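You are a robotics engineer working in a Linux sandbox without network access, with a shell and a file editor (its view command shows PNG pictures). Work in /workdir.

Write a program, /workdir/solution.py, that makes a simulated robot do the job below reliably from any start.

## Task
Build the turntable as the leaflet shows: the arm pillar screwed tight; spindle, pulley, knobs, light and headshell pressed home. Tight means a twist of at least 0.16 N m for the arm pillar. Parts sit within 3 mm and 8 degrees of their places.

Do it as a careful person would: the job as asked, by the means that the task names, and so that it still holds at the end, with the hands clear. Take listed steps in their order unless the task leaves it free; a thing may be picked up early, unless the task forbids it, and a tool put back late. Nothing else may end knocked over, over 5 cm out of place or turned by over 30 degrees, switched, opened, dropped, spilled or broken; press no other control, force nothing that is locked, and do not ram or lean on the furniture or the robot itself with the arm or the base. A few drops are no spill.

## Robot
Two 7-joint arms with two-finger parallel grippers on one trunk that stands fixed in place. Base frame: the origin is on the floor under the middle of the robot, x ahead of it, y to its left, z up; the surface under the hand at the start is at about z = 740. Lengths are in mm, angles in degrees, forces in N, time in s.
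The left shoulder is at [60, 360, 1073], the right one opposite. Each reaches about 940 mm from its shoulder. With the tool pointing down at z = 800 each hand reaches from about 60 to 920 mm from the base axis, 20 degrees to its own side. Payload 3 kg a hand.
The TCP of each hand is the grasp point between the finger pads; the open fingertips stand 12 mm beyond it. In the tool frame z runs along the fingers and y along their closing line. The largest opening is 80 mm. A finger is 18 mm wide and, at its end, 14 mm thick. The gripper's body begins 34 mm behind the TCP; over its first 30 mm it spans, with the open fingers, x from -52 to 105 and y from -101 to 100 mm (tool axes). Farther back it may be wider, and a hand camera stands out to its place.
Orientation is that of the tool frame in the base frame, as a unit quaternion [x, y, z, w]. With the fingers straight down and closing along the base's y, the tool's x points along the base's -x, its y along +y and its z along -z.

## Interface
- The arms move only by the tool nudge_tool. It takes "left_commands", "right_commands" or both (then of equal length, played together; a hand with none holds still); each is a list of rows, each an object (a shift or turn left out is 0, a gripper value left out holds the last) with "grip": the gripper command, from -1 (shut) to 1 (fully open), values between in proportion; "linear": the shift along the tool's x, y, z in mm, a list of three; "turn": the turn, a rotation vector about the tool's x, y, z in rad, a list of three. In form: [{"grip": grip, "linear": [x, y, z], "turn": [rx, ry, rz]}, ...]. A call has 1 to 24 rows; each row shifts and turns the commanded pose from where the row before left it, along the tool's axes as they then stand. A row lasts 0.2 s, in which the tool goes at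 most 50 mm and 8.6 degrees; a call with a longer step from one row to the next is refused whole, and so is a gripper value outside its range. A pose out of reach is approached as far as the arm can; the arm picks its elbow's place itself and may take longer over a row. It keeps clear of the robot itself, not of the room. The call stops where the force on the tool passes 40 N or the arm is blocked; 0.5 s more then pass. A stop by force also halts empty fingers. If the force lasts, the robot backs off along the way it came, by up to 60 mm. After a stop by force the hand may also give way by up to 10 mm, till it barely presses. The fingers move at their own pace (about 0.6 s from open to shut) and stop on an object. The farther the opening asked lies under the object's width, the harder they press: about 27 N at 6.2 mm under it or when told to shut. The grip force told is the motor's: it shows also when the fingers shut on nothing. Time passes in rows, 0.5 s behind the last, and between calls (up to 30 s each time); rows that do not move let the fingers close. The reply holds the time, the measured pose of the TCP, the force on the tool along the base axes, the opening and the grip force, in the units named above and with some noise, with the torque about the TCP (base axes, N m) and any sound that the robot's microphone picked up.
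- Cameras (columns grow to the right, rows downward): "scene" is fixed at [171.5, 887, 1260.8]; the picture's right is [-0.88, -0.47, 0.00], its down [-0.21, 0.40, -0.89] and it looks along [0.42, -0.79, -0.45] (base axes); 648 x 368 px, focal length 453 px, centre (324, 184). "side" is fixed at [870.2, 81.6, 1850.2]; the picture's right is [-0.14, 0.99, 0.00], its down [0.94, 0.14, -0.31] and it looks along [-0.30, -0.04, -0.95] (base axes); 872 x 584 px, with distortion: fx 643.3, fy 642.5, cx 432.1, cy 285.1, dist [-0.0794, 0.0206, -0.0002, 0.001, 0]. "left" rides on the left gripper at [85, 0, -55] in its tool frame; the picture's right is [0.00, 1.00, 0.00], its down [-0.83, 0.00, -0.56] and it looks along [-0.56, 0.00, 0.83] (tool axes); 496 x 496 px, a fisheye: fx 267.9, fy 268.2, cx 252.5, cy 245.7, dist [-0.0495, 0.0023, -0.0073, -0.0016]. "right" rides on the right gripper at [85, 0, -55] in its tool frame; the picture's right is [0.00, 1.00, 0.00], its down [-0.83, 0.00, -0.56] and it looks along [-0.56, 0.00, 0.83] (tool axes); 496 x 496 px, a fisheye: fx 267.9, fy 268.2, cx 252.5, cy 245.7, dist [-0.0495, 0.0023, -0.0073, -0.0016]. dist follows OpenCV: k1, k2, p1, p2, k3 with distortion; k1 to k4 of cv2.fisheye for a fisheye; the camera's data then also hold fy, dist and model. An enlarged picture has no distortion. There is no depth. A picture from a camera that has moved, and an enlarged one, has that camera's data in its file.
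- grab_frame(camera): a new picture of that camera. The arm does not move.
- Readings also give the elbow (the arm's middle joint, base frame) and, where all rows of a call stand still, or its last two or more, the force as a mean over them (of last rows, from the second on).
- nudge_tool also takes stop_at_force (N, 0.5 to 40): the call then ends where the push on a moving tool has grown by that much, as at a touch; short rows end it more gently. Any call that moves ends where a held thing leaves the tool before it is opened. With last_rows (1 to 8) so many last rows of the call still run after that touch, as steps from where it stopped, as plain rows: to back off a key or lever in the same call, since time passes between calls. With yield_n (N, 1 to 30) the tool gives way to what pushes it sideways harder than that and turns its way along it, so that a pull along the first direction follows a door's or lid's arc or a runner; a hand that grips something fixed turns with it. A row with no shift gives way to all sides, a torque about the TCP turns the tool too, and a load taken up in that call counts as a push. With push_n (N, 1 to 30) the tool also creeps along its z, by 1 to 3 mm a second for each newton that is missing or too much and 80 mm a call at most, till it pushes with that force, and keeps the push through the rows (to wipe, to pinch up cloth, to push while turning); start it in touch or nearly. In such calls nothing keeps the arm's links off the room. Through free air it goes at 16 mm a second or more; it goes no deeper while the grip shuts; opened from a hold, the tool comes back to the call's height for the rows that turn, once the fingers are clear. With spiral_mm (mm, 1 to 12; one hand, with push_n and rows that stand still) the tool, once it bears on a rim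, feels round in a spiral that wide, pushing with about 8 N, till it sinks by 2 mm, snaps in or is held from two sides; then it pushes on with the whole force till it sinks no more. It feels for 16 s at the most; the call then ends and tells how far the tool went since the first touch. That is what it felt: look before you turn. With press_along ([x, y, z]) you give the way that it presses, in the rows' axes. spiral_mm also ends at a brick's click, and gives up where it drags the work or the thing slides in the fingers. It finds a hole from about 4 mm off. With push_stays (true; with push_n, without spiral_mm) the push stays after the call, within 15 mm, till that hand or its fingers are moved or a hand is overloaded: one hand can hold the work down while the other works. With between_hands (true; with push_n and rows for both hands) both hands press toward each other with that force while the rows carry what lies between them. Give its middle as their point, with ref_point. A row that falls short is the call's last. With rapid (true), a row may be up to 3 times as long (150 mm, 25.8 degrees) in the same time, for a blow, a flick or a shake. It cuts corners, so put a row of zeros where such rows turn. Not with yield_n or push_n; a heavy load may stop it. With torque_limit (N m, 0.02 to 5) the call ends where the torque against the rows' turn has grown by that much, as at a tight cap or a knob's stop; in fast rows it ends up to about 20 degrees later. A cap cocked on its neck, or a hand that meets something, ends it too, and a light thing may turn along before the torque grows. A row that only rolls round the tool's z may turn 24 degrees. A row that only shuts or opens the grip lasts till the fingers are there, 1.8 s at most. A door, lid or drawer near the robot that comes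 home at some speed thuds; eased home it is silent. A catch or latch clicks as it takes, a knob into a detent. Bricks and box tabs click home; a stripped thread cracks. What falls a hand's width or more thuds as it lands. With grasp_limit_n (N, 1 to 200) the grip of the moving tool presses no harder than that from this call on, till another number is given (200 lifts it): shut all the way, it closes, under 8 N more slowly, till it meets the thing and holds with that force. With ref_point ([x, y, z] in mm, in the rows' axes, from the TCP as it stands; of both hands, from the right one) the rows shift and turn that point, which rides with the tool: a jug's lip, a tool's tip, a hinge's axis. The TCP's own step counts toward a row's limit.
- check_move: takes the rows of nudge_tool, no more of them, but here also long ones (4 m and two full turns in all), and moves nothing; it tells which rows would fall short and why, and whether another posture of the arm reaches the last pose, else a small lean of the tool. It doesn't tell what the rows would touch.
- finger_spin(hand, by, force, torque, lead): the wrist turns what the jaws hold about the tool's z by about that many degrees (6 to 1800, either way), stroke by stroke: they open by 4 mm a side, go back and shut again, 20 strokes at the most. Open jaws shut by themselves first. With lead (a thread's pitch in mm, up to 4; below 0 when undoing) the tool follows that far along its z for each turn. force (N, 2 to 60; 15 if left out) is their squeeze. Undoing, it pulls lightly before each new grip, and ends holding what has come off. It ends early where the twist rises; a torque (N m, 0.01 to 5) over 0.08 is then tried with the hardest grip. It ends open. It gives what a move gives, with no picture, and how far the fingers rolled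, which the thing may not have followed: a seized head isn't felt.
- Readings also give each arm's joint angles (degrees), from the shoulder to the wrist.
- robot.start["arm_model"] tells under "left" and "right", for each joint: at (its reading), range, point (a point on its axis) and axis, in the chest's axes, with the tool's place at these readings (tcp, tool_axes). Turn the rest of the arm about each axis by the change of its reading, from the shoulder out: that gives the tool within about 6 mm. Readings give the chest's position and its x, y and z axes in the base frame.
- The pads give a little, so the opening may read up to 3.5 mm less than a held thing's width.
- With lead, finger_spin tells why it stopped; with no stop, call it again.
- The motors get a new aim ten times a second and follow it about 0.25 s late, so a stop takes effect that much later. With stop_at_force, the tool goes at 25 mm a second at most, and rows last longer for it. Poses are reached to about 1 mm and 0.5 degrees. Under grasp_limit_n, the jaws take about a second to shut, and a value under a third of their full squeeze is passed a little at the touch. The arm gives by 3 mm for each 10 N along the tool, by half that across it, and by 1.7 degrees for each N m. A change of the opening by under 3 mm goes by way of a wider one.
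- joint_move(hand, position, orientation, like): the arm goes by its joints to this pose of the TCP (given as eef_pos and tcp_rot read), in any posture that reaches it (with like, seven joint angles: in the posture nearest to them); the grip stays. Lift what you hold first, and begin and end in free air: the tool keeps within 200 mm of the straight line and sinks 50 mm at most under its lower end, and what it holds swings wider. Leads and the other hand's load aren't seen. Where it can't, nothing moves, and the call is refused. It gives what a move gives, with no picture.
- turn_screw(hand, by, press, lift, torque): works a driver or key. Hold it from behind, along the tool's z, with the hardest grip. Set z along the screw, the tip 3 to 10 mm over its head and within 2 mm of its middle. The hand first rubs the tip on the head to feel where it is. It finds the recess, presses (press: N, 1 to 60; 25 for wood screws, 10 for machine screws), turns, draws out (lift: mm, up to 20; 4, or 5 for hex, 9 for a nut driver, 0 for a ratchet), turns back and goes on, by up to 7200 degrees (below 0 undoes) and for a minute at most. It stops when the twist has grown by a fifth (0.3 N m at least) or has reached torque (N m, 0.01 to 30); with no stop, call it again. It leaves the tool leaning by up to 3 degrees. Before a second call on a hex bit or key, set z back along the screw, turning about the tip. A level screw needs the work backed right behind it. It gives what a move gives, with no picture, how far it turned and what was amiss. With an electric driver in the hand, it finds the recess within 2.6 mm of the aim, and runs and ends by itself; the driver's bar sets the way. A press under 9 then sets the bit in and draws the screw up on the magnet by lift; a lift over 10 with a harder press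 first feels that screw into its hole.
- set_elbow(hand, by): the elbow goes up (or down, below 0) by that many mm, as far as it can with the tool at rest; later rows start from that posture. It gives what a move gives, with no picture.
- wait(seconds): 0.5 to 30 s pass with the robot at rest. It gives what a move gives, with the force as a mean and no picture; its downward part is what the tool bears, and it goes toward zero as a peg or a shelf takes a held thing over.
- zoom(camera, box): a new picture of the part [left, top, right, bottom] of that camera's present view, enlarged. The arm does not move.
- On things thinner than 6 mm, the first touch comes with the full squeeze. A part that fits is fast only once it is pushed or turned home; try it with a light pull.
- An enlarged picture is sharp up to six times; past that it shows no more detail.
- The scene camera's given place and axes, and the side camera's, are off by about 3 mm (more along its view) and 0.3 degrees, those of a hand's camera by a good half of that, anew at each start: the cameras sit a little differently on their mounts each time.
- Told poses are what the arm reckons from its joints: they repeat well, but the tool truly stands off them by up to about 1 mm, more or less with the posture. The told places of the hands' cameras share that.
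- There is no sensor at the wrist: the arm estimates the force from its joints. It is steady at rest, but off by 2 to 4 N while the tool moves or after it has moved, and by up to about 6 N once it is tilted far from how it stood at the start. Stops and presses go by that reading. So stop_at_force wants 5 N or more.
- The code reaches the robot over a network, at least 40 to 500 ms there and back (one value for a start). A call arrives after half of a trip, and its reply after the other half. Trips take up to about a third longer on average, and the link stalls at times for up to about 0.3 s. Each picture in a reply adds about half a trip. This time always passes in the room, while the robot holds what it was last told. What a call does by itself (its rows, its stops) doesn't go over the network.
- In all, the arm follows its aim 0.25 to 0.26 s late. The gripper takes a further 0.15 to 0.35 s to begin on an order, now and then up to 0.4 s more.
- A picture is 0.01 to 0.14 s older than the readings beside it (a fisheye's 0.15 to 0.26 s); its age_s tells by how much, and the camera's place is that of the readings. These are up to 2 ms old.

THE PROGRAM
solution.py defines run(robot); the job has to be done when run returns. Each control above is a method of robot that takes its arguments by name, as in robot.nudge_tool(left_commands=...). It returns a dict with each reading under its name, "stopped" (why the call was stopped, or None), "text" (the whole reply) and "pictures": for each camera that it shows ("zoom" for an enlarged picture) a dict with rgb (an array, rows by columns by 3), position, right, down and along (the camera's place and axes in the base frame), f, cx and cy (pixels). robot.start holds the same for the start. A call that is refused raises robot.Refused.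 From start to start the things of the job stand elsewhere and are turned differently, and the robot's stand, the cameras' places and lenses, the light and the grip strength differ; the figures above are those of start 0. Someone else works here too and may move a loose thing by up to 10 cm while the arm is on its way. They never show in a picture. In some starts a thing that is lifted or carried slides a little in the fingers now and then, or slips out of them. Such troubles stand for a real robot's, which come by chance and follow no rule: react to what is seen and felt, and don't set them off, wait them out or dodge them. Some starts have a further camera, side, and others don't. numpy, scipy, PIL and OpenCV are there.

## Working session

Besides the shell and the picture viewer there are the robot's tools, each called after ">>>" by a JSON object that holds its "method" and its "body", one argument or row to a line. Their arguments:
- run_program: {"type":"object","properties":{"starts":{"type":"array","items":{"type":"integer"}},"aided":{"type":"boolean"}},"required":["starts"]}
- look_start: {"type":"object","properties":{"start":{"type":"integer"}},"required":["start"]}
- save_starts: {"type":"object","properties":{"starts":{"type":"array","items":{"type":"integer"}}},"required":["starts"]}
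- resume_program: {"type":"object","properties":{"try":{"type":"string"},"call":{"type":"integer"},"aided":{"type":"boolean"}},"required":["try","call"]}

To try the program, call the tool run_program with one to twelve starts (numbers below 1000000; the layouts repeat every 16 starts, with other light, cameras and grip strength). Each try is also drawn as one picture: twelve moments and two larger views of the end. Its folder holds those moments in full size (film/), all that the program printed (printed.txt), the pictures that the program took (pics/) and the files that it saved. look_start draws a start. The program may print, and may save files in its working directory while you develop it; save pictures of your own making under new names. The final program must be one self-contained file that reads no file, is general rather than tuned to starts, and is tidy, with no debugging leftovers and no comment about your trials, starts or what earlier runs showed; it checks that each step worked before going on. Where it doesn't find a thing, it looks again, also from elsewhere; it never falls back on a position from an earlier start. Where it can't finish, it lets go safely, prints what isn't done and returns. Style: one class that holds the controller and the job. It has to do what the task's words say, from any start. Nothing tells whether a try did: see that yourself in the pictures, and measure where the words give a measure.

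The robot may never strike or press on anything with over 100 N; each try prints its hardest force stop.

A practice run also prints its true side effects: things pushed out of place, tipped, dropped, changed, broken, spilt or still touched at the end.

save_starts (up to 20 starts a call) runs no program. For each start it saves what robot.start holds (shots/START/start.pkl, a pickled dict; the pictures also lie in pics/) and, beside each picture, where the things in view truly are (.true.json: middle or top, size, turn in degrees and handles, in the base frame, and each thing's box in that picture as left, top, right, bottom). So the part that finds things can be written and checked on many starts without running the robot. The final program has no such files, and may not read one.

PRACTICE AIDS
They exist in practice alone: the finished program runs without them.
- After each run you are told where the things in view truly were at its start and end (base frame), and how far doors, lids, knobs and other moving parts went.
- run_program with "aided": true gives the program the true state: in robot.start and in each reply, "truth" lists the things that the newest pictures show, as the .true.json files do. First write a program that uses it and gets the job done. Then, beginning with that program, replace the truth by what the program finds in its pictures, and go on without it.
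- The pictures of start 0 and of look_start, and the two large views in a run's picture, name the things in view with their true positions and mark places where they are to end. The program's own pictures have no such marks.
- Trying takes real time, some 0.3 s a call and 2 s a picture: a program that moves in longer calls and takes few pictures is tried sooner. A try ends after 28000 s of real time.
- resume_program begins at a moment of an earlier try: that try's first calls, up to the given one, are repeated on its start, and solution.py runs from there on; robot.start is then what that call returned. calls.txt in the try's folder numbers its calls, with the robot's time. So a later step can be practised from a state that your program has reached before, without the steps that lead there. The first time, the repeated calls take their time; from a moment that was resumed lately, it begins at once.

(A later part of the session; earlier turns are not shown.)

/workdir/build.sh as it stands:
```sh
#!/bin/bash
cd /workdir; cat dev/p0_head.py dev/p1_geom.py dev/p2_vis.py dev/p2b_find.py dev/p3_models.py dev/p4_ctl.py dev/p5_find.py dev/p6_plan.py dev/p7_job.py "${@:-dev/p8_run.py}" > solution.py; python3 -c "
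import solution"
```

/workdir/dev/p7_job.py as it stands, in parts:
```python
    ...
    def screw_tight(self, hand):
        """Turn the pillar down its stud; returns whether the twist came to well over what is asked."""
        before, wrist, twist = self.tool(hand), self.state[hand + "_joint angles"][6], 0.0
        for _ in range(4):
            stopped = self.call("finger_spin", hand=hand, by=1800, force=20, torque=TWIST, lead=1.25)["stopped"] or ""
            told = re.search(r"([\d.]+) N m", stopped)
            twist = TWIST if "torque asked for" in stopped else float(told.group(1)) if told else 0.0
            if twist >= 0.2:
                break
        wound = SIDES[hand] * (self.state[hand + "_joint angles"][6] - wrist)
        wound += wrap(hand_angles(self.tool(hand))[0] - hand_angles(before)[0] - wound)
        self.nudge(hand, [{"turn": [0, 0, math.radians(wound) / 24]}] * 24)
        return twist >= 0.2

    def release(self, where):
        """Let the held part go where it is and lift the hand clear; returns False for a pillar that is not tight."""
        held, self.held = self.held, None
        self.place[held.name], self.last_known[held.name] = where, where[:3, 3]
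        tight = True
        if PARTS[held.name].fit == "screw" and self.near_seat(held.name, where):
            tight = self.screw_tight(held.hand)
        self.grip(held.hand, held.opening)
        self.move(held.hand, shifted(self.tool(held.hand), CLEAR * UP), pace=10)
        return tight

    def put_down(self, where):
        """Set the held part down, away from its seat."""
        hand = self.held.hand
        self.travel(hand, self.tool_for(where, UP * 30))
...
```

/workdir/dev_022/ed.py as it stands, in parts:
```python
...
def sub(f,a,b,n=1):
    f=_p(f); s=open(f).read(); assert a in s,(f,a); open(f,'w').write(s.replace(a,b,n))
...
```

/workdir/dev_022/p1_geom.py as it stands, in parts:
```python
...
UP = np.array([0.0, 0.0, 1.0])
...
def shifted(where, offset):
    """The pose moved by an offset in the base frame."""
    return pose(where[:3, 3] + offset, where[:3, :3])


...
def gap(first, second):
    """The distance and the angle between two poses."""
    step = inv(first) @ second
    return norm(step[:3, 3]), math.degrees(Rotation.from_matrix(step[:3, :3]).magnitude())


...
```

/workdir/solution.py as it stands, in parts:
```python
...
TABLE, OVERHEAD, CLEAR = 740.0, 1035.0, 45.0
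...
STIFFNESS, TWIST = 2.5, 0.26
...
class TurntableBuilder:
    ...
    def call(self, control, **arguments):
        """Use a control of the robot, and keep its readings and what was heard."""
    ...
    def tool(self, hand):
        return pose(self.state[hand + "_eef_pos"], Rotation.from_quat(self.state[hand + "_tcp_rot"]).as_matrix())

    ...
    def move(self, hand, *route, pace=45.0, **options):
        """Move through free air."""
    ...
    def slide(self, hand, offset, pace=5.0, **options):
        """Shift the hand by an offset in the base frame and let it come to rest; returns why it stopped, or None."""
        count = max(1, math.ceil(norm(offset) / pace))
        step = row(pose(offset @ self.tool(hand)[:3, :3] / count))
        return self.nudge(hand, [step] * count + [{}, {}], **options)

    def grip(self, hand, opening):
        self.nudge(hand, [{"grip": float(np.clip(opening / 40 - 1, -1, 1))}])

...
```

```bash
cd /workdir && cat runs/026_start26/printed.txt; grep -n -B8 -A3 "SETBACK" runs/026_start26/log.txt | cut -c1-220 | head -70; grep -n -B8 -A2 "fell short" runs/025_start18/log.txt | cut -c1-220
```

```text
Setback: the arm pillar does not get tight.
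Setback: the right hand did not get where it should: it fell short.
The turntable is built.
137-#347   f77 plinth near: 0.42 at [613.2, 88.1, 784.0] d [-0.4, -0.2, -0.0] rot [0.0, -0.0, 0.0] 
138-#348   f78 held arm pillar: 0.60 at [508.2, 38.0, 836.3] d [0.2, 0.0, -0.5] rot [0.1, 2.0, -0.0] 
139-#366   advance 16.5:0 15.3:-0 13.6:0 11.7:0 10.1:0 9.7:3 9.2:5 6.7:3 4.6:2 4.4:5 4.0:5 4.0:9 4.0:2 grip 29.2 24.5
140-#366   cross 0.6,-0.7 0.5,0.5 0.4,0.3 0.4,0.3 -0.3,0.1 -0.5,-0.3 -0.5,-0.8 0.0,-0.6 -0.2,-1.0
141-#367   finger_spin stopped=None heard=None 1060.0 [29.2, 45.2]
142-#368   finger_spin stopped=None heard=None 779.0 [29.2, 44.8]
143-#369   finger_spin stopped=None heard=None 467.0 [29.2, 44.8]
144-#370   finger_spin stopped=None heard=None 779.0 [29.2, 44.8]
145:#373 SETBACK the arm pillar does not get tight
146-#417 SURVEY 59s [[864.0, 871.0], [860.0, 111.0]] doubtful ['arm pillar', 'counterweight'] missing [] off []
147-#417 INSTALL arm pillar held=False sim 836 real 1440
148-#422   SEEK arm pillar 1s [(np.float64(0.62), [507.0, 37.0, 810.0], 0), (np.float64(0.61), [507.0, 37.0, 810.0], 0), (np.float64(0.5), [508.0, 37.0, 812.0], 0), (np.float64(0.3), [507.0, 37.0, 814.0], 0)] 
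--
176-#470   f94 plinth wide: 0.65 at [612.1, 86.3, 784.0] d [0.4, -0.7, -0.1] rot [-0.1, 0.0, -0.1] 
177-#471   f95 plinth near: 0.61 at [611.9, 86.2, 784.0] d [-0.3, -0.1, 0.0] rot [0.0, -0.0, 0.0] 
178-#472   f96 held arm rest: 0.39 at [511.4, 111.2, 823.1] d [0.1, 0.1, -0.4] rot [-0.0, 6.0, 0.0] 
179-#490   advance 16.9:0 15.3:1 13.7:2 13.2:2 12.7:4 11.0:4 10.7:6 7.8:3 6.5:4 4.9:4 4.5:6 3.9:7 3.7:4 grip 7.6 23.8
180-#490   cross 0.2,-0.3 0.1,-0.3 -0.1,-0.1 0.0,-0.3 -0.1,-0.8 -0.3,-1.4 -0.1,-1.4 -0.2,-1.5 -0.3,-1.3
181-#491   SPIRAL [[0.6, 2.4, -3.9]]
182-#496   advance -0.4:0 -0.4:2 -0.5:6 -0.5:8 -0.5:2 grip 7.6 24.2
183-#496   cross -1.2,-4.0 -1.3,-4.0 -1.3,-4.0 -1.3,-4.1 -1.3,-4.1
184:#499 SETBACK the right hand did not get where it should: it fell short
185-#499 INSTALL arm rest held=False sim 1015 real 1742
186-#499   0s lean 0 -> 0 width 8 open 41
187-#499   plan left cost 1.0 final True [-95.0, 0.0, -0.0] [-95.0, 0.0, -0.0] [0.0, 0.0, 41.0] [514.0, 112.0, 772.0] [514.0, 112.0, 772.0]
57-#154   f33 plinth near: 0.99 at [551.6, 82.3, 784.1] d [-0.0, 0.2, 0.0] rot [0.0, -0.0, 0.0] 
58-#155   f34 held spindle: 0.71 at [590.7, 69.5, 822.3] d [0.1, 0.0, 2.0] rot [-0.2, 3.7, 0.0] 
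59-#173   advance 21.0:0 19.9:0 18.1:0 16.7:0 15.5:0 13.7:0 12.3:1 12.3:8 12.3:9 12.2:13 12.1:14 11.9:18 5.4:-6 grip 6.7 28.1
60-#173   cross 0.0,-0.0 -0.2,0.2 -0.1,-0.1 -0.2,-0.0 -0.2,0.1 0.0,0.1 -0.1,-0.3 -0.3,-0.4 -0.3,-0.6
61-#174   SPIRAL [[0.2, 1.3, -4.9]]
62-#180   nudge_tool stopped=None heard=snap  [49.0, 6.7]
63-#181   advance -0.7:0 -0.7:3 -0.7:5 -0.9:9 -3.0:8 -3.9:8 -3.9:4 grip 6.7 27.7
64-#181   cross -1.0,-1.4 -1.0,-1.3 -1.0,-1.3 -1.0,-1.3 -0.9,-1.6 -1.1,-1.5 -1.1,-1.5
65:#184 SETBACK the right hand did not get where it should: it fell short
66-#184 INSTALL spindle held=False sim 327 real 590
67-#184   0s lean 0 -> 0 width 8 open 32
```

```bash
cd /workdir && for r in 026_start26 025_start18; do awk '{d=$(NF-1); a=$NF; if (d>2.5||a>2.5) print FILENAME": "NR": "$0}' runs/$r/moves.txt; done; sed -n 488,502p runs/026_start26/calls.txt | cut -c1-260
```

```text
runs/026_start26/moves.txt: 63: right [653.0, 77.0, 852.0] [57.0, 7.0, 0.0] 23 626 [23.0, 46.0, 16.0, 86.0, -13.0, 43.0, -14.0] 4.5 0.0
runs/026_start26/moves.txt: 79: right [600.0, 176.0, 848.0] [65.0, -0.0, -1.0] 25 674 [34.0, 56.0, 16.0, 68.0, -17.0, 59.0, -12.0] 3.6 0.0
runs/026_start26/moves.txt: 80: right [380.0, -538.0, 1038.0] [-0.0, -0.0, -0.0] 16 327 [-14.0, -31.0, -15.0, 154.0, -10.0, 57.0, -21.0] 3.4 0.4
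runs/026_start26/moves.txt: 158: left [379.0, 539.0, 1037.0] [0.0, 0.0, 0.0] 16 325 [-17.0, -31.0, -12.0, 154.0, -8.0, 57.0, -23.0] 2.6 0.4
runs/026_start26/moves.txt: 174: right [514.0, 111.0, 851.0] [85.0, 6.0, -0.0] 4 551 [-1.0, 49.0, 52.0, 104.0, -48.0, 47.0, -12.0] 6.6 0.0
runs/026_start26/moves.txt: 175: right [382.0, -539.0, 1037.0] [0.0, -0.0, -0.0] 16 329 [-143.0, 59.0, 122.0, 149.0, -48.0, 77.0, 10.0] 3.3 0.2
runs/026_start26/moves.txt: 195: left [734.0, -11.0, 919.0] [-47.0, 1.0, 0.0] 27 678 [28.0, 50.0, 2.0, 66.0, -2.0, 63.0, -17.0] 2.6 0.8
runs/025_start18/moves.txt: 60: right [582.0, 70.0, 847.0] [58.0, 3.0, -0.0] 26 580 [26.0, 38.0, 15.0, 99.0, -13.0, 41.0, -11.0] 9.6 0.8
runs/025_start18/moves.txt: 61: right [378.0, -539.0, 1037.0] [-0.0, 0.0, -0.0] 16 324 [-15.0, -32.0, -14.0, 154.0, -9.0, 57.0, -22.0] 3.2 0.3
runs/025_start18/moves.txt: 73: left [591.0, 70.0, 893.0] [-48.0, -0.0, -0.0] 26 519 [8.0, 25.0, 21.0, 115.0, -13.0, 43.0, -11.0] 3.6 0.2
runs/025_start18/moves.txt: 89: left [545.0, 169.0, 868.0] [-40.0, -6.0, 1.0] 27 454 [5.0, 17.0, 17.0, 129.0, -12.0, 41.0, -9.0] 2.8 0.6
runs/025_start18/moves.txt: 130: right [432.0, -302.0, 856.0] [28.0, 0.0, -0.0] 26 288 [5.0, -2.0, 4.0, 161.0, 0.0, 21.0, -20.0] 334.2 36.0
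runs/025_start18/moves.txt: 156: right [432.0, -274.0, 856.0] [30.0, 0.0, -0.0] 28 293 [-0.0, -1.0, 14.0, 160.0, 0.0, 21.0, -17.0] 306.9 33.8
runs/025_start18/moves.txt: 190: left [406.0, -191.0, 849.0] [-78.0, 0.0, -0.0] 25 562 [40.0, 36.0, 19.0, 104.0, -16.0, 43.0, -10.0] 3.1 0.2
runs/025_start18/moves.txt: 206: left [377.0, 539.0, 1035.0] [0.0, -0.0, -0.0] 16 324 [-24.0, -31.0, -6.0, 154.0, -3.0, 56.0, -26.0] 3.2 0.4
runs/025_start18/moves.txt: 245: right [590.0, 68.0, 898.0] [80.0, 5.0, 0.0] 3 580 [22.0, 34.0, 18.0, 99.0, -9.0, 45.0, -37.0] 3.1 0.3
runs/025_start18/moves.txt: 274: right [461.0, 173.0, 865.0] [85.0, 0.0, -1.0] 13 577 [36.0, 36.0, 19.0, 100.0, -16.0, 46.0, -22.0] 2.6 0.4
488 984.7 s nudge_tool
489 985.8 s nudge_tool
490 987.0 s nudge_tool
491 1004.0 s nudge_tool
492 1005.1 s nudge_tool
493 1006.3 s nudge_tool
494 1007.4 s nudge_tool
495 1008.6 s nudge_tool
496 1009.7 s nudge_tool
497 1011.5 s nudge_tool
498 1013.7 s nudge_tool
499 1014.9 s nudge_tool
500 1021.1 s nudge_tool
501 1022.2 s nudge_tool
502 1024.1 s nudge_tool
```

```bash
cd /workdir && python3 - <<'E'
exec(open('/workdir/dev/ed.py').read())
sub('p7_job' if False else 'p7_job.py', '''        for _ in range(4):
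            stopped = self.call("finger_spin", hand=hand, by=1800, force=20, torque=TWIST, lead=1.25)["stopped"] or ""
''', '''        for squeeze in (20, 40, 40, 40):
            reply = self.call("finger_spin", hand=hand, by=1800, force=squeeze, torque=TWIST, lead=1.25)
            stopped = reply["stopped"] or ""
''')
sub('p7_job.py', '''        self.grip(held.hand, held.opening)
        self.move(held.hand, shifted(self.tool(held.hand), CLEAR * UP), pace=10)
        return tight
''', '''        self.grip(held.hand, held.opening)
        above = shifted(self.tool(held.hand), CLEAR * UP)
        self.slide(held.hand, CLEAR * UP, pace=10)
        if gap(self.tool(held.hand), above)[0] > 1.6:
            self.move(held.hand, above, pace=10)
        return tight
''')
E
cat dev/ed.py; grep -n "squeeze" dev/p7_job.py; ./build.sh; awk 'length>120' solution.py | wc -l; wc -l solution.py; cat dev/p1_geom.py dev/p2_vis.py dev/p2b_find.py
```

```text
def _p(f): return '/workdir/dev/'+f+('' if f.endswith('.py') else '.py')
def sub(f,a,b,n=1):
    f=_p(f); s=open(f).read(); assert a in s,(f,a); open(f,'w').write(s.replace(a,b,n))
def between(f,a,b,new):
    f=_p(f); s=open(f).read(); i=s.index(a); j=s.index(b,i) if b else len(s); open(f,'w').write(s[:i]+new+s[j:])
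106:        for squeeze in (20, 40, 40, 40):
107:            reply = self.call("finger_spin", hand=hand, by=1800, force=squeeze, torque=TWIST, lead=1.25)
0
1688 solution.py

# ---------------------------------------------------------------- poses and solids

FINGERS_DOWN = np.diag([-1.0, 1.0, -1.0])
UP = np.array([0.0, 0.0, 1.0])
RAY_STEPS = np.r_[0.3:4:0.4, 4:30:1.2, 30:360:2.5]


def pose(position=(0, 0, 0), rotation=None):
    """A 4 x 4 pose from a position and a rotation matrix."""
    result = np.eye(4)
    result[:3, 3] = position
    if rotation is not None:
        result[:3, :3] = rotation
    return result


def turn(axes, degrees):
    """The rotation matrix of a turn about x, y or z, or of several in a row."""
    return Rotation.from_euler(axes, degrees, degrees=True).as_matrix()


def upright(x, y, z, yaw=0.0):
    return pose((x, y, z), turn("z", yaw))


def hand_pose(position, yaw, tilt=0.0, roll=0.0):
    """A hand whose camera looks along `yaw`, fingers down and then swung that way by `tilt`."""
    return pose(position, turn("z", yaw) @ turn("y", -tilt) @ turn("x", roll) @ FINGERS_DOWN)


def hand_angles(tool):
    """The yaw, tilt and roll of hand_pose."""
    return Rotation.from_matrix(tool[:3, :3] @ FINGERS_DOWN).as_euler("ZYX", degrees=True) * (1, -1, 1)


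def shifted(where, offset):
    """The pose moved by an offset in the base frame."""
    return pose(where[:3, 3] + offset, where[:3, :3])


def swung(where, pivot, rotation):
    """The pose turned about a point."""
    return pose(pivot, rotation) @ shifted(where, -pivot)


def spun(where, degrees):
    """The pose turned about the vertical through its own origin."""
    return swung(where, where[:3, 3], turn("z", degrees))


def gap(first, second):
    """The distance and the angle between two poses."""
    step = inv(first) @ second
    return norm(step[:3, 3]), math.degrees(Rotation.from_matrix(step[:3, :3]).magnitude())


def row(step):
    """A row of nudge_tool from a step in the tool's own axes."""
    return {"linear": step[:3, 3].tolist(), "turn": Rotation.from_matrix(step[:3, :3]).as_rotvec().tolist()}


def apply(where, points):
    return np.asarray(points, float) @ where[:3, :3].T + where[:3, 3]


def yaw_of(where):
    return math.degrees(math.atan2(where[1, 0], where[0, 0]))


def lean_of(where):
    """The angle between a pose's z axis and the vertical."""
    return math.degrees(math.acos(np.clip(where[2, 2], -1, 1)))


def wrap(degrees):
    return (degrees + 180.0) % 360.0 - 180.0


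def unit(vectors):
    return vectors / np.maximum(norm(vectors, axis=-1, keepdims=True), 1e-9)


def lathe(profile, at=(0, 0, 0), axis="z"):
    """A round solid from (radius, height) pairs; its axis runs along z or y through a point."""
    radius, height = np.array(profile, float).T
    frame = pose(at, turn("x", -90) if axis == "y" else None)
    return Data(kind="lathe", frame=frame, radius=radius, height=height + 1e-6 * np.arange(len(height)))


def ring(radius, at, axis="z"):
    """A circle drawn on a face, such as the mouth of a hole."""
    return lathe([(radius, 0)], at, axis)


def box(xs, ys, zs, rounding=0.0, axis="z"):
    """A block from its three spans; its four edges along z or y may be rounded."""
    low, high = np.array([xs, ys, zs], float).T
    frame = pose((low + high) / 2, turn("x", -90) if axis == "y" else None)
    return Data(kind="box", frame=frame, half=np.abs((high - low) / 2 @ frame[:3, :3]), rounding=rounding)


def inside(solid, points, margin):
    """Which points lie deeper than the margin within a solid."""
    local = (points - solid.frame[:3, 3]) @ solid.frame[:3, :3]
    if solid.kind == "box":
        within = (np.abs(local) < solid.half - margin).all(-1)
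        if solid.rounding:
            beyond = np.maximum(np.abs(local[..., :2]) - solid.half[:2] + solid.rounding, 0)
            within &= norm(beyond, axis=-1) < solid.rounding - margin
        return within
    radius = np.minimum(*(np.interp(local[..., 2] + step, solid.height, solid.radius, 0, 0)
                          for step in (-margin, margin)))
    return np.hypot(local[..., 0], local[..., 1]) < radius - margin


def solid_edges(solid, eye, spacing):
    """Points and tangents along the creases of a solid and its outline as seen from the eye."""
    points, tangents = [np.zeros((0, 3))], [np.zeros((0, 3))]
    eye = apply(inv(solid.frame), eye)

    def line(start, end):
        length = norm(end - start)
        if length > 2:
            count = max(2, int((length - 1.5) / spacing))
            points.append(start + np.outer(np.linspace(0.75, length - 0.75, count) / length, end - start))
            tangents.append(np.tile((end - start) / length, (count, 1)))

    def arc(middle, radius, first, span):
        count = math.ceil(span * max(radius / spacing, 2))
        angle = first + span * (np.arange(count) + 0.5) / count
        points.append(middle + radius * np.c_[np.cos(angle), np.sin(angle), 0 * angle])
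        tangents.append(np.c_[-np.sin(angle), np.cos(angle), 0 * angle])

    def grazing(middle, reach):
        x, y = (eye - middle)[:2]
        if abs(reach) >= math.hypot(x, y):
            return []
        angles = math.atan2(y, x) + np.array([-1, 1]) * math.acos(reach / math.hypot(x, y))
        return np.c_[np.cos(angles), np.sin(angles), (0, 0)]

    if solid.kind == "box":
        radius, up = solid.rounding, solid.half * (0, 0, 1)
        signs = np.array([(1, 1, 0), (-1, 1, 0), (-1, -1, 0), (1, -1, 0), (1, 1, 0)])
        corners = signs * (solid.half - radius)
        for index, (corner, following) in enumerate(zip(corners, corners[1:])):
            for end in (up, -up):
                out = end + radius * (signs[index] + signs[index + 1]) / 2
                line(corner + out, following + out)
                if radius:
                    arc(corner + end, radius, index * np.pi / 2, np.pi / 2)
            for out in grazing(corner, radius) if radius else signs[[index]]:
                if (out * signs[index] >= 0).all():
                    line(corner + radius * out - up, corner + radius * out + up)
    else:
        for radius, height in zip(solid.radius, solid.height):
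            arc((0, 0, height), radius, 0, 2 * np.pi)
        for r0, r1, z0, z1 in zip(solid.radius, solid.radius[1:], solid.height, solid.height[1:]):
            if z1 - z0 > 2:
                for out in grazing(0, r0 + (r1 - r0) * (eye[2] - z0) / (z1 - z0)):
                    line(r0 * out + (0, 0, z0), r1 * out + (0, 0, z1))
    return apply(solid.frame, np.vstack(points)), np.vstack(tangents) @ solid.frame[:3, :3].T


def moved(shape, where):
    """A list of solids carried to a pose."""
    return [Data(**{**vars(solid), "frame": where @ solid.frame}) for solid in shape]


def hidden(points, eye, shape):
    """Which points have a solid between them and the eye."""
    result = np.zeros(len(points), bool)
    ways, lengths = unit(eye - points), norm(eye - points, axis=1)
    for solid in shape:
        if solid.kind == "box":
            middle, radius = solid.frame[:3, 3], norm(solid.half)
        elif len(solid.radius) > 1:
            middle = apply(solid.frame, (0, 0, (solid.height[0] + solid.height[-1]) / 2))
            radius = math.hypot(solid.radius.max(), np.ptp(solid.height) / 2)
        else:
            continue
        nearest = ((middle - points) * ways).sum(1)
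        near = np.flatnonzero(~result & (norm(points + ways * nearest[:, None] - middle, axis=1) < radius))
        first = np.maximum(nearest[near] - radius, 0)
        steps = np.minimum(first[:, None] + RAY_STEPS[RAY_STEPS < 2 * radius], lengths[near, None])
        result[near] = inside(solid, points[near, None] + ways[near, None] * steps[..., None], 0.08).any(1)
    return result


def clearance(blocks, points):
    """The least distance from a cloud of points to some blocks."""
    gaps = [norm(np.maximum(np.abs((points - b.frame[:3, 3]) @ b.frame[:3, :3]) - b.half, 0), axis=1) for b in blocks]
    return np.min(gaps, initial=999.0)


def skin(shape, spacing):
    """A cloud of points over the surfaces of a shape."""
    clouds = []
    for solid in shape:
        if solid.kind == "box":
            grid = np.meshgrid(*(np.linspace(-h, h, 2 + int(2 * h / spacing)) for h in solid.half))
            local = np.stack(grid, -1).reshape(-1, 3)
            local = local[(np.abs(local) > solid.half - 1e-6).any(1)]
        elif len(solid.radius) > 1:
            corners = np.c_[np.r_[0, solid.radius, 0], np.r_[solid.height[0], solid.height, solid.height[-1]]]
            profile = np.vstack([np.linspace(a, b, 2 + int(norm(b - a) / spacing))[1:]
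                                 for a, b in zip(corners, corners[1:])])
            local = np.array([(r * math.cos(a), r * math.sin(a), z) for r, z in profile
                              for a in np.linspace(0, 2 * np.pi, 8 + int(6 * r / spacing), endpoint=False)])
        else:
            continue
        clouds.append(apply(solid.frame, local))
    return np.vstack(clouds)


# ---------------------------------------------------------------- fitting shapes to pictures

def project(view, points):
    """Pixels of base-frame points in an enlarged picture; points behind the camera land far outside."""
    local = (points - view.eye) @ view.axes.T
    depth = np.maximum(local[..., 2:], 1e-3)
    return view.focal * local[..., :2] / depth + view.centre


def in_picture(view, pixels, border=3):
    return ((pixels >= border) & (pixels < np.array(view.rgb.shape[1::-1]) - border)).all(-1)


def sample(image, pixels):
    """Interpolated values of an image at a two-dimensional array of pixels."""
    grid = np.clip(pixels, -9, 9999).astype(np.float32)
    return cv2.remap(image, grid[..., 0], grid[..., 1], cv2.INTER_LINEAR)


def shades(rgb):
    """Log brightness, redness and blueness, which a colour cast or a shadow only shifts."""
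    log = np.log(rgb.astype(np.float32) + 10)
    return np.dstack([log.mean(2), log[..., 0] - log[..., 1], log[..., 2] - log[..., 1]])


def edge_tensor(view):
    """The colour structure tensor of a picture, in units of the picture's own grain."""
    if view.tensor is None:
        image = cv2.GaussianBlur(shades(view.rgb) * np.float32([1, 1.2, 1.2]), (0, 0), 1.2)
        gx, gy = cv2.Sobel(image, -1, 1, 0, scale=0.125), cv2.Sobel(image, -1, 0, 1, scale=0.125)
        tensor = np.dstack([(gx * gx).sum(2), (gx * gy).sum(2), (gy * gy).sum(2)])
        grain = np.sqrt(np.percentile(tensor[..., 0] + tensor[..., 2], 40))
        view.tensor = tensor / np.float32(np.clip(2.5 * grain, 0.006, 0.02)) ** 2
    return view.tensor


def edge_field(view, blur):
    """Edge directions as doubled angles with lengths up to 1, spread over some pixels."""
    xx, xy, yy = np.moveaxis(edge_tensor(view), 2, 0)
    field = np.dstack([xx - yy, 2 * xy]) / (xx + yy + 2)[..., None]
    return cv2.GaussianBlur(field, (0, 0), blur) * np.float32(math.hypot(1, blur / 1.6))


def outline(view, shape, where, spacing, screens=()):
    """The visible edge points of a placed shape and their tangents, in the shape's own frame."""
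    back = inv(where)
    eye = apply(back, view.eye)
    points, tangents = (np.vstack(part) for part in zip(*(solid_edges(s, eye, spacing) for s in shape)))
    keep = in_picture(view, project(view, apply(where, points)))
    points, tangents = points[keep], tangents[keep]
    keep = ~hidden(points, eye, shape + moved(view.screens + list(screens), back))
    return points[keep], tangents[keep]


def edge_normals(view, points, tangents):
    """The pixels of edge points and the edge's unit normal at each."""
    pixels = project(view, points)
    along = unit(project(view, points + 0.1 * tangents) - pixels)
    return pixels, np.stack([-along[..., 1], along[..., 0]], -1)


def search(views, shape, guesses, reach, step, rises=(0,), spacing=1.5, screens=()):
    """The pose, on a grid of shifts from some guesses, whose outline meets most edges."""
    span = np.arange(-reach, reach + step / 2, step)
    offsets = np.array(list(itertools.product(span, span, rises)))
    best_score, best = -1.0, guesses[0]
    fields = [edge_field(v, max(1.0, 0.5 * step * v.focal / norm(v.eye - best[:3, 3]))) for v in views]
    for where in guesses:
        score, count = np.zeros(len(offsets)), 0
        for view, field in zip(views, fields):
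            points, tangents = outline(view, shape, where, spacing, screens)
            if len(points):
                points = apply(where, points)
                nx, ny = edge_normals(view, points, tangents @ where[:3, :3].T)[1].T
                found = sample(field, project(view, points + offsets[:, None]))
                score += found[..., 0] @ (nx * nx - ny * ny) + found[..., 1] @ (2 * nx * ny)
                count += len(points)
        if count and score.max() / count > best_score:
            best_score, best = score.max() / count, shifted(where, offsets[score.argmax()])
    return best


def nearest_edges(view, pixels, normals, window):
    """For each outline point: the offset to the likeliest edge along its normal, and its strength."""
    steps = np.arange(-2.5 * window - 1, 2.5 * window + 1.1, 0.5)
    xx, xy, yy = np.moveaxis(sample(edge_tensor(view), pixels[:, None] + steps[:, None] * normals[:, None]), 2, 0)
    nx, ny = normals[:, :1], normals[:, 1:]
    across = np.maximum(xx * nx * nx + 2 * xy * nx * ny + yy * ny * ny, 0)
    response = np.sqrt(across)
    excess = np.maximum(response - 1.5 * np.sqrt(np.maximum(xx + yy - across, 0)), 0)
    strength = (excess ** 2 / (excess ** 2 + 1))[:, 1:-1]
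    before, here, after = response[:, :-2], response[:, 1:-1], response[:, 2:]
    merit = strength * ((here >= before) & (here > after)) * np.exp(-0.5 * (steps[1:-1] / window) ** 2)
    pick = np.arange(len(pixels)), merit.argmax(1)
    bend = np.minimum(before[pick] - 2 * here[pick] + after[pick], -1e-6)
    offset = steps[1:-1][pick[1]] + np.clip(0.25 * (before[pick] - after[pick]) / bend, -0.25, 0.25)
    return offset, strength[pick] * (merit[pick] > 0)


def refine(views, shape, start, spread, prior=None, axes=None, window=1.0, spacing=1.0, screens=()):
    """Fit a shape to the edges in some pictures; returns its pose and the share of its outline that was met.

    spread holds the expected distance from the prior pose along and about the given axes (mm, degrees).
    Each picture may also be off a little as a whole, as the arm's reckoning is.
    """
    prior = start if prior is None else prior
    axes = np.eye(3) if axes is None else axes
    stiffness = np.r_[1 / np.array(spread[:3]), 1 / np.radians(spread[3:]), np.full(2 * len(views), 1 / 0.15)] ** 2
    where, slack, share = start.copy(), np.zeros((len(views), 2)), 0.0
    for round_ in range(9):
        if round_ % 4 == 0:
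            outlines = [outline(view, shape, where, spacing, screens) for view in views]
        away = np.r_[(where[:3, 3] - prior[:3, 3]) @ axes,
                     Rotation.from_matrix(where[:3, :3] @ prior[:3, :3].T).as_rotvec() @ axes, slack.ravel()]
        matrix, pull, met, count = np.diag(stiffness), -stiffness * away, 0.0, 0
        for index, (view, (points, tangents)) in enumerate(zip(views, outlines)):
            if len(points) < 8:
                continue
            points = apply(where, points)
            pixels, normals = edge_normals(view, points, tangents @ where[:3, :3].T)
            scale = view.focal / ((points - view.eye) @ view.axes[2])
            width = max(1.2, max(0.2, window * 0.65 ** round_) * np.median(scale))
            offset, strength = nearest_edges(view, pixels + slack[index] * scale[:, None], normals, width)
            weight = strength / (1 + (offset / (0.6 * width)) ** 2) ** 2 * 30 / len(points) / 0.1 ** 2
            tilt = (normals * (pixels - view.centre)).sum(1, keepdims=True) / view.focal
            outward = normals @ view.axes[:2] - tilt * view.axes[2]
            rows = np.zeros((len(points), len(stiffness)))
            rows[:, :3], rows[:, 3:6] = outward @ axes, np.cross(points - where[:3, 3], outward) @ axes
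            rows[:, 6 + 2 * index:8 + 2 * index] = normals
            matrix += rows.T @ (rows * weight[:, None])
            pull += rows.T @ (weight * offset / scale)
            met, count = met + (strength * (np.abs(offset) < 1.3 * width)).sum(), count + len(points)
        step = np.linalg.solve(matrix, pull)
        where = pose(where[:3, 3] + axes @ step[:3],
                     Rotation.from_rotvec(axes @ step[3:6]).as_matrix() @ where[:3, :3])
        slack += step[6:].reshape(-1, 2)
        share = met / max(count, 20)
    return where, share



# ---------------------------------------------------------------- finding things on the table

def overhead(view, area, height):
    """A picture redrawn as a map of a level plane: the map, which of its cells are seen, and where it belongs."""
    cells = np.stack(np.mgrid[0:area.size[0]:8, 0:area.size[1]:8], -1)
    points = np.dstack([area.corner + area.step * cells, np.full(cells.shape[:2], height)])
    seen = in_picture(view, project(view, points), 8) & (unit(view.eye - points)[..., 2] > 0.55)
    seen[seen] = ~hidden(points[seen], view.eye, view.screens)
    if not seen.any():
        return None
    low, high = cells[seen].min(0), np.minimum(cells[seen].max(0) + 1, area.size)
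    plane = np.c_[(0, area.step, 0), (area.step, 0, 0), np.r_[area.corner + area.step * low, height] - view.eye]
    camera = np.array([(view.focal, 0, view.centre[0]), (0, view.focal, view.centre[1]), (0, 0, 1)])
    size = tuple(int(n) for n in high - low)[::-1]
    rgb = cv2.warpPerspective(view.rgb, camera @ view.axes @ plane, size, borderMode=cv2.BORDER_REFLECT,
                              flags=cv2.INTER_LINEAR | cv2.WARP_INVERSE_MAP)
    seen = seen[low[0] // 8:high[0] // 8 + 1, low[1] // 8:high[1] // 8 + 1].astype(np.float32)
    return Data(rgb=rgb, tensor=None, seen=cv2.resize(seen, size) > 0.9, cells=np.s_[low[0]:high[0], low[1]:high[1]])


def edge_map(area, height):
    """The edges that the pictures of an area agree on in a level plane."""
    if height not in area.maps:
        total, count = np.zeros((*area.size, 2), np.float32), np.full((*area.size, 1), 0.3, np.float32)
        for flat in filter(None, (overhead(view, area, height) for view in area.views)):
            total[flat.cells] += edge_field(flat, 1.0) * flat.seen[..., None]
            count[flat.cells] += flat.seen[..., None]
        area.maps[height] = total / count
    return area.maps[height]


def map_area(views, low, high, step=1.25):
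    return Data(views=views, corner=np.array(low, float), step=step, maps={},
                size=np.ceil((np.array(high) - low) / step).astype(int))


def candidates(area, shape, resting, yaws, free, count):
    """The poses, shifted and turned from a resting pose, at which the level edges of a shape fit a map best."""
    eye = apply(inv(resting), resting[:3, 3] + (0.1, 0.1, 1500))
    points, tangents = (np.vstack(part) for part in zip(*(solid_edges(s, eye, area.step) for s in shape)))
    keep = ~hidden(points, eye, shape)
    points, tangents = apply(resting, points[keep]), tangents[keep] @ resting[:3, :3].T
    keep = np.abs(tangents[:, 2]) < 0.5
    points, tangents, levels = points[keep], tangents[keep], 4 * np.round(points[keep, 2] / 4)
    half = int(norm(points[:, :2], axis=1).max() / area.step) + 2
    best, best_yaw = np.full(area.size, -9.0, np.float32), np.zeros(area.size)
    for yaw in yaws:
        cells = np.round(points @ turn("z", yaw).T / area.step).astype(int)[:, :2] + half
        x, y, _ = (tangents @ turn("z", yaw).T).T
        score = np.zeros(area.size, np.float32)
        for level, channel in itertools.product(np.unique(levels), (0, 1)):
            kernel = np.zeros((2 * half + 1, 2 * half + 1), np.float32)
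            np.add.at(kernel, tuple(cells[levels == level].T), (x * x - y * y, -2 * x * y)[channel][levels == level])
            score += cv2.filter2D(edge_map(area, level)[..., channel], -1, kernel, borderType=cv2.BORDER_CONSTANT)
        best_yaw[score > best], best = yaw, np.maximum(best, score)
    best[~free] = -9
    peaks = np.argwhere((best == cv2.dilate(best, np.ones((13, 13)))) & (best > 0))
    peaks = peaks[np.argsort(-best[tuple(peaks.T)])[:count]]
    return [upright(*(area.corner + area.step * peak), 0, best_yaw[tuple(peak)]) @ resting for peak in peaks]


def best_views(views, middle, radius, count):
    """The pictures that show a ball most sharply, one from each standpoint."""
    chosen = []
    for view in sorted(views, key=lambda v: norm(v.eye - middle) ** 2 / v.focal):
        border = min(radius * view.focal / norm(view.eye - middle), 25)
        if in_picture(view, project(view, middle), border) and not hidden(middle[None], view.eye, view.screens)[0] \
                and all(norm(view.eye - other.eye) > 5 for other in chosen):
            chosen.append(view)
    return chosen[:count]


def colour_of(views, where, cloud, screens):
    """The median shades of what the pictures show of a placed shape."""
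    points = apply(where, cloud[::1 + len(cloud) // 300] * (0.85, 0.85, 1))
    found = [np.zeros((0, 3))]
    for view in views:
        pixels = project(view, points)
        pixels = pixels[in_picture(view, pixels) & ~hidden(points, view.eye, view.screens + screens)]
        if len(pixels):
            found.append(shades(sample(view.rgb, pixels[None]))[0])
    return np.median(np.vstack(found), 0) if len(found) > 1 else np.full(3, 99.0)
```

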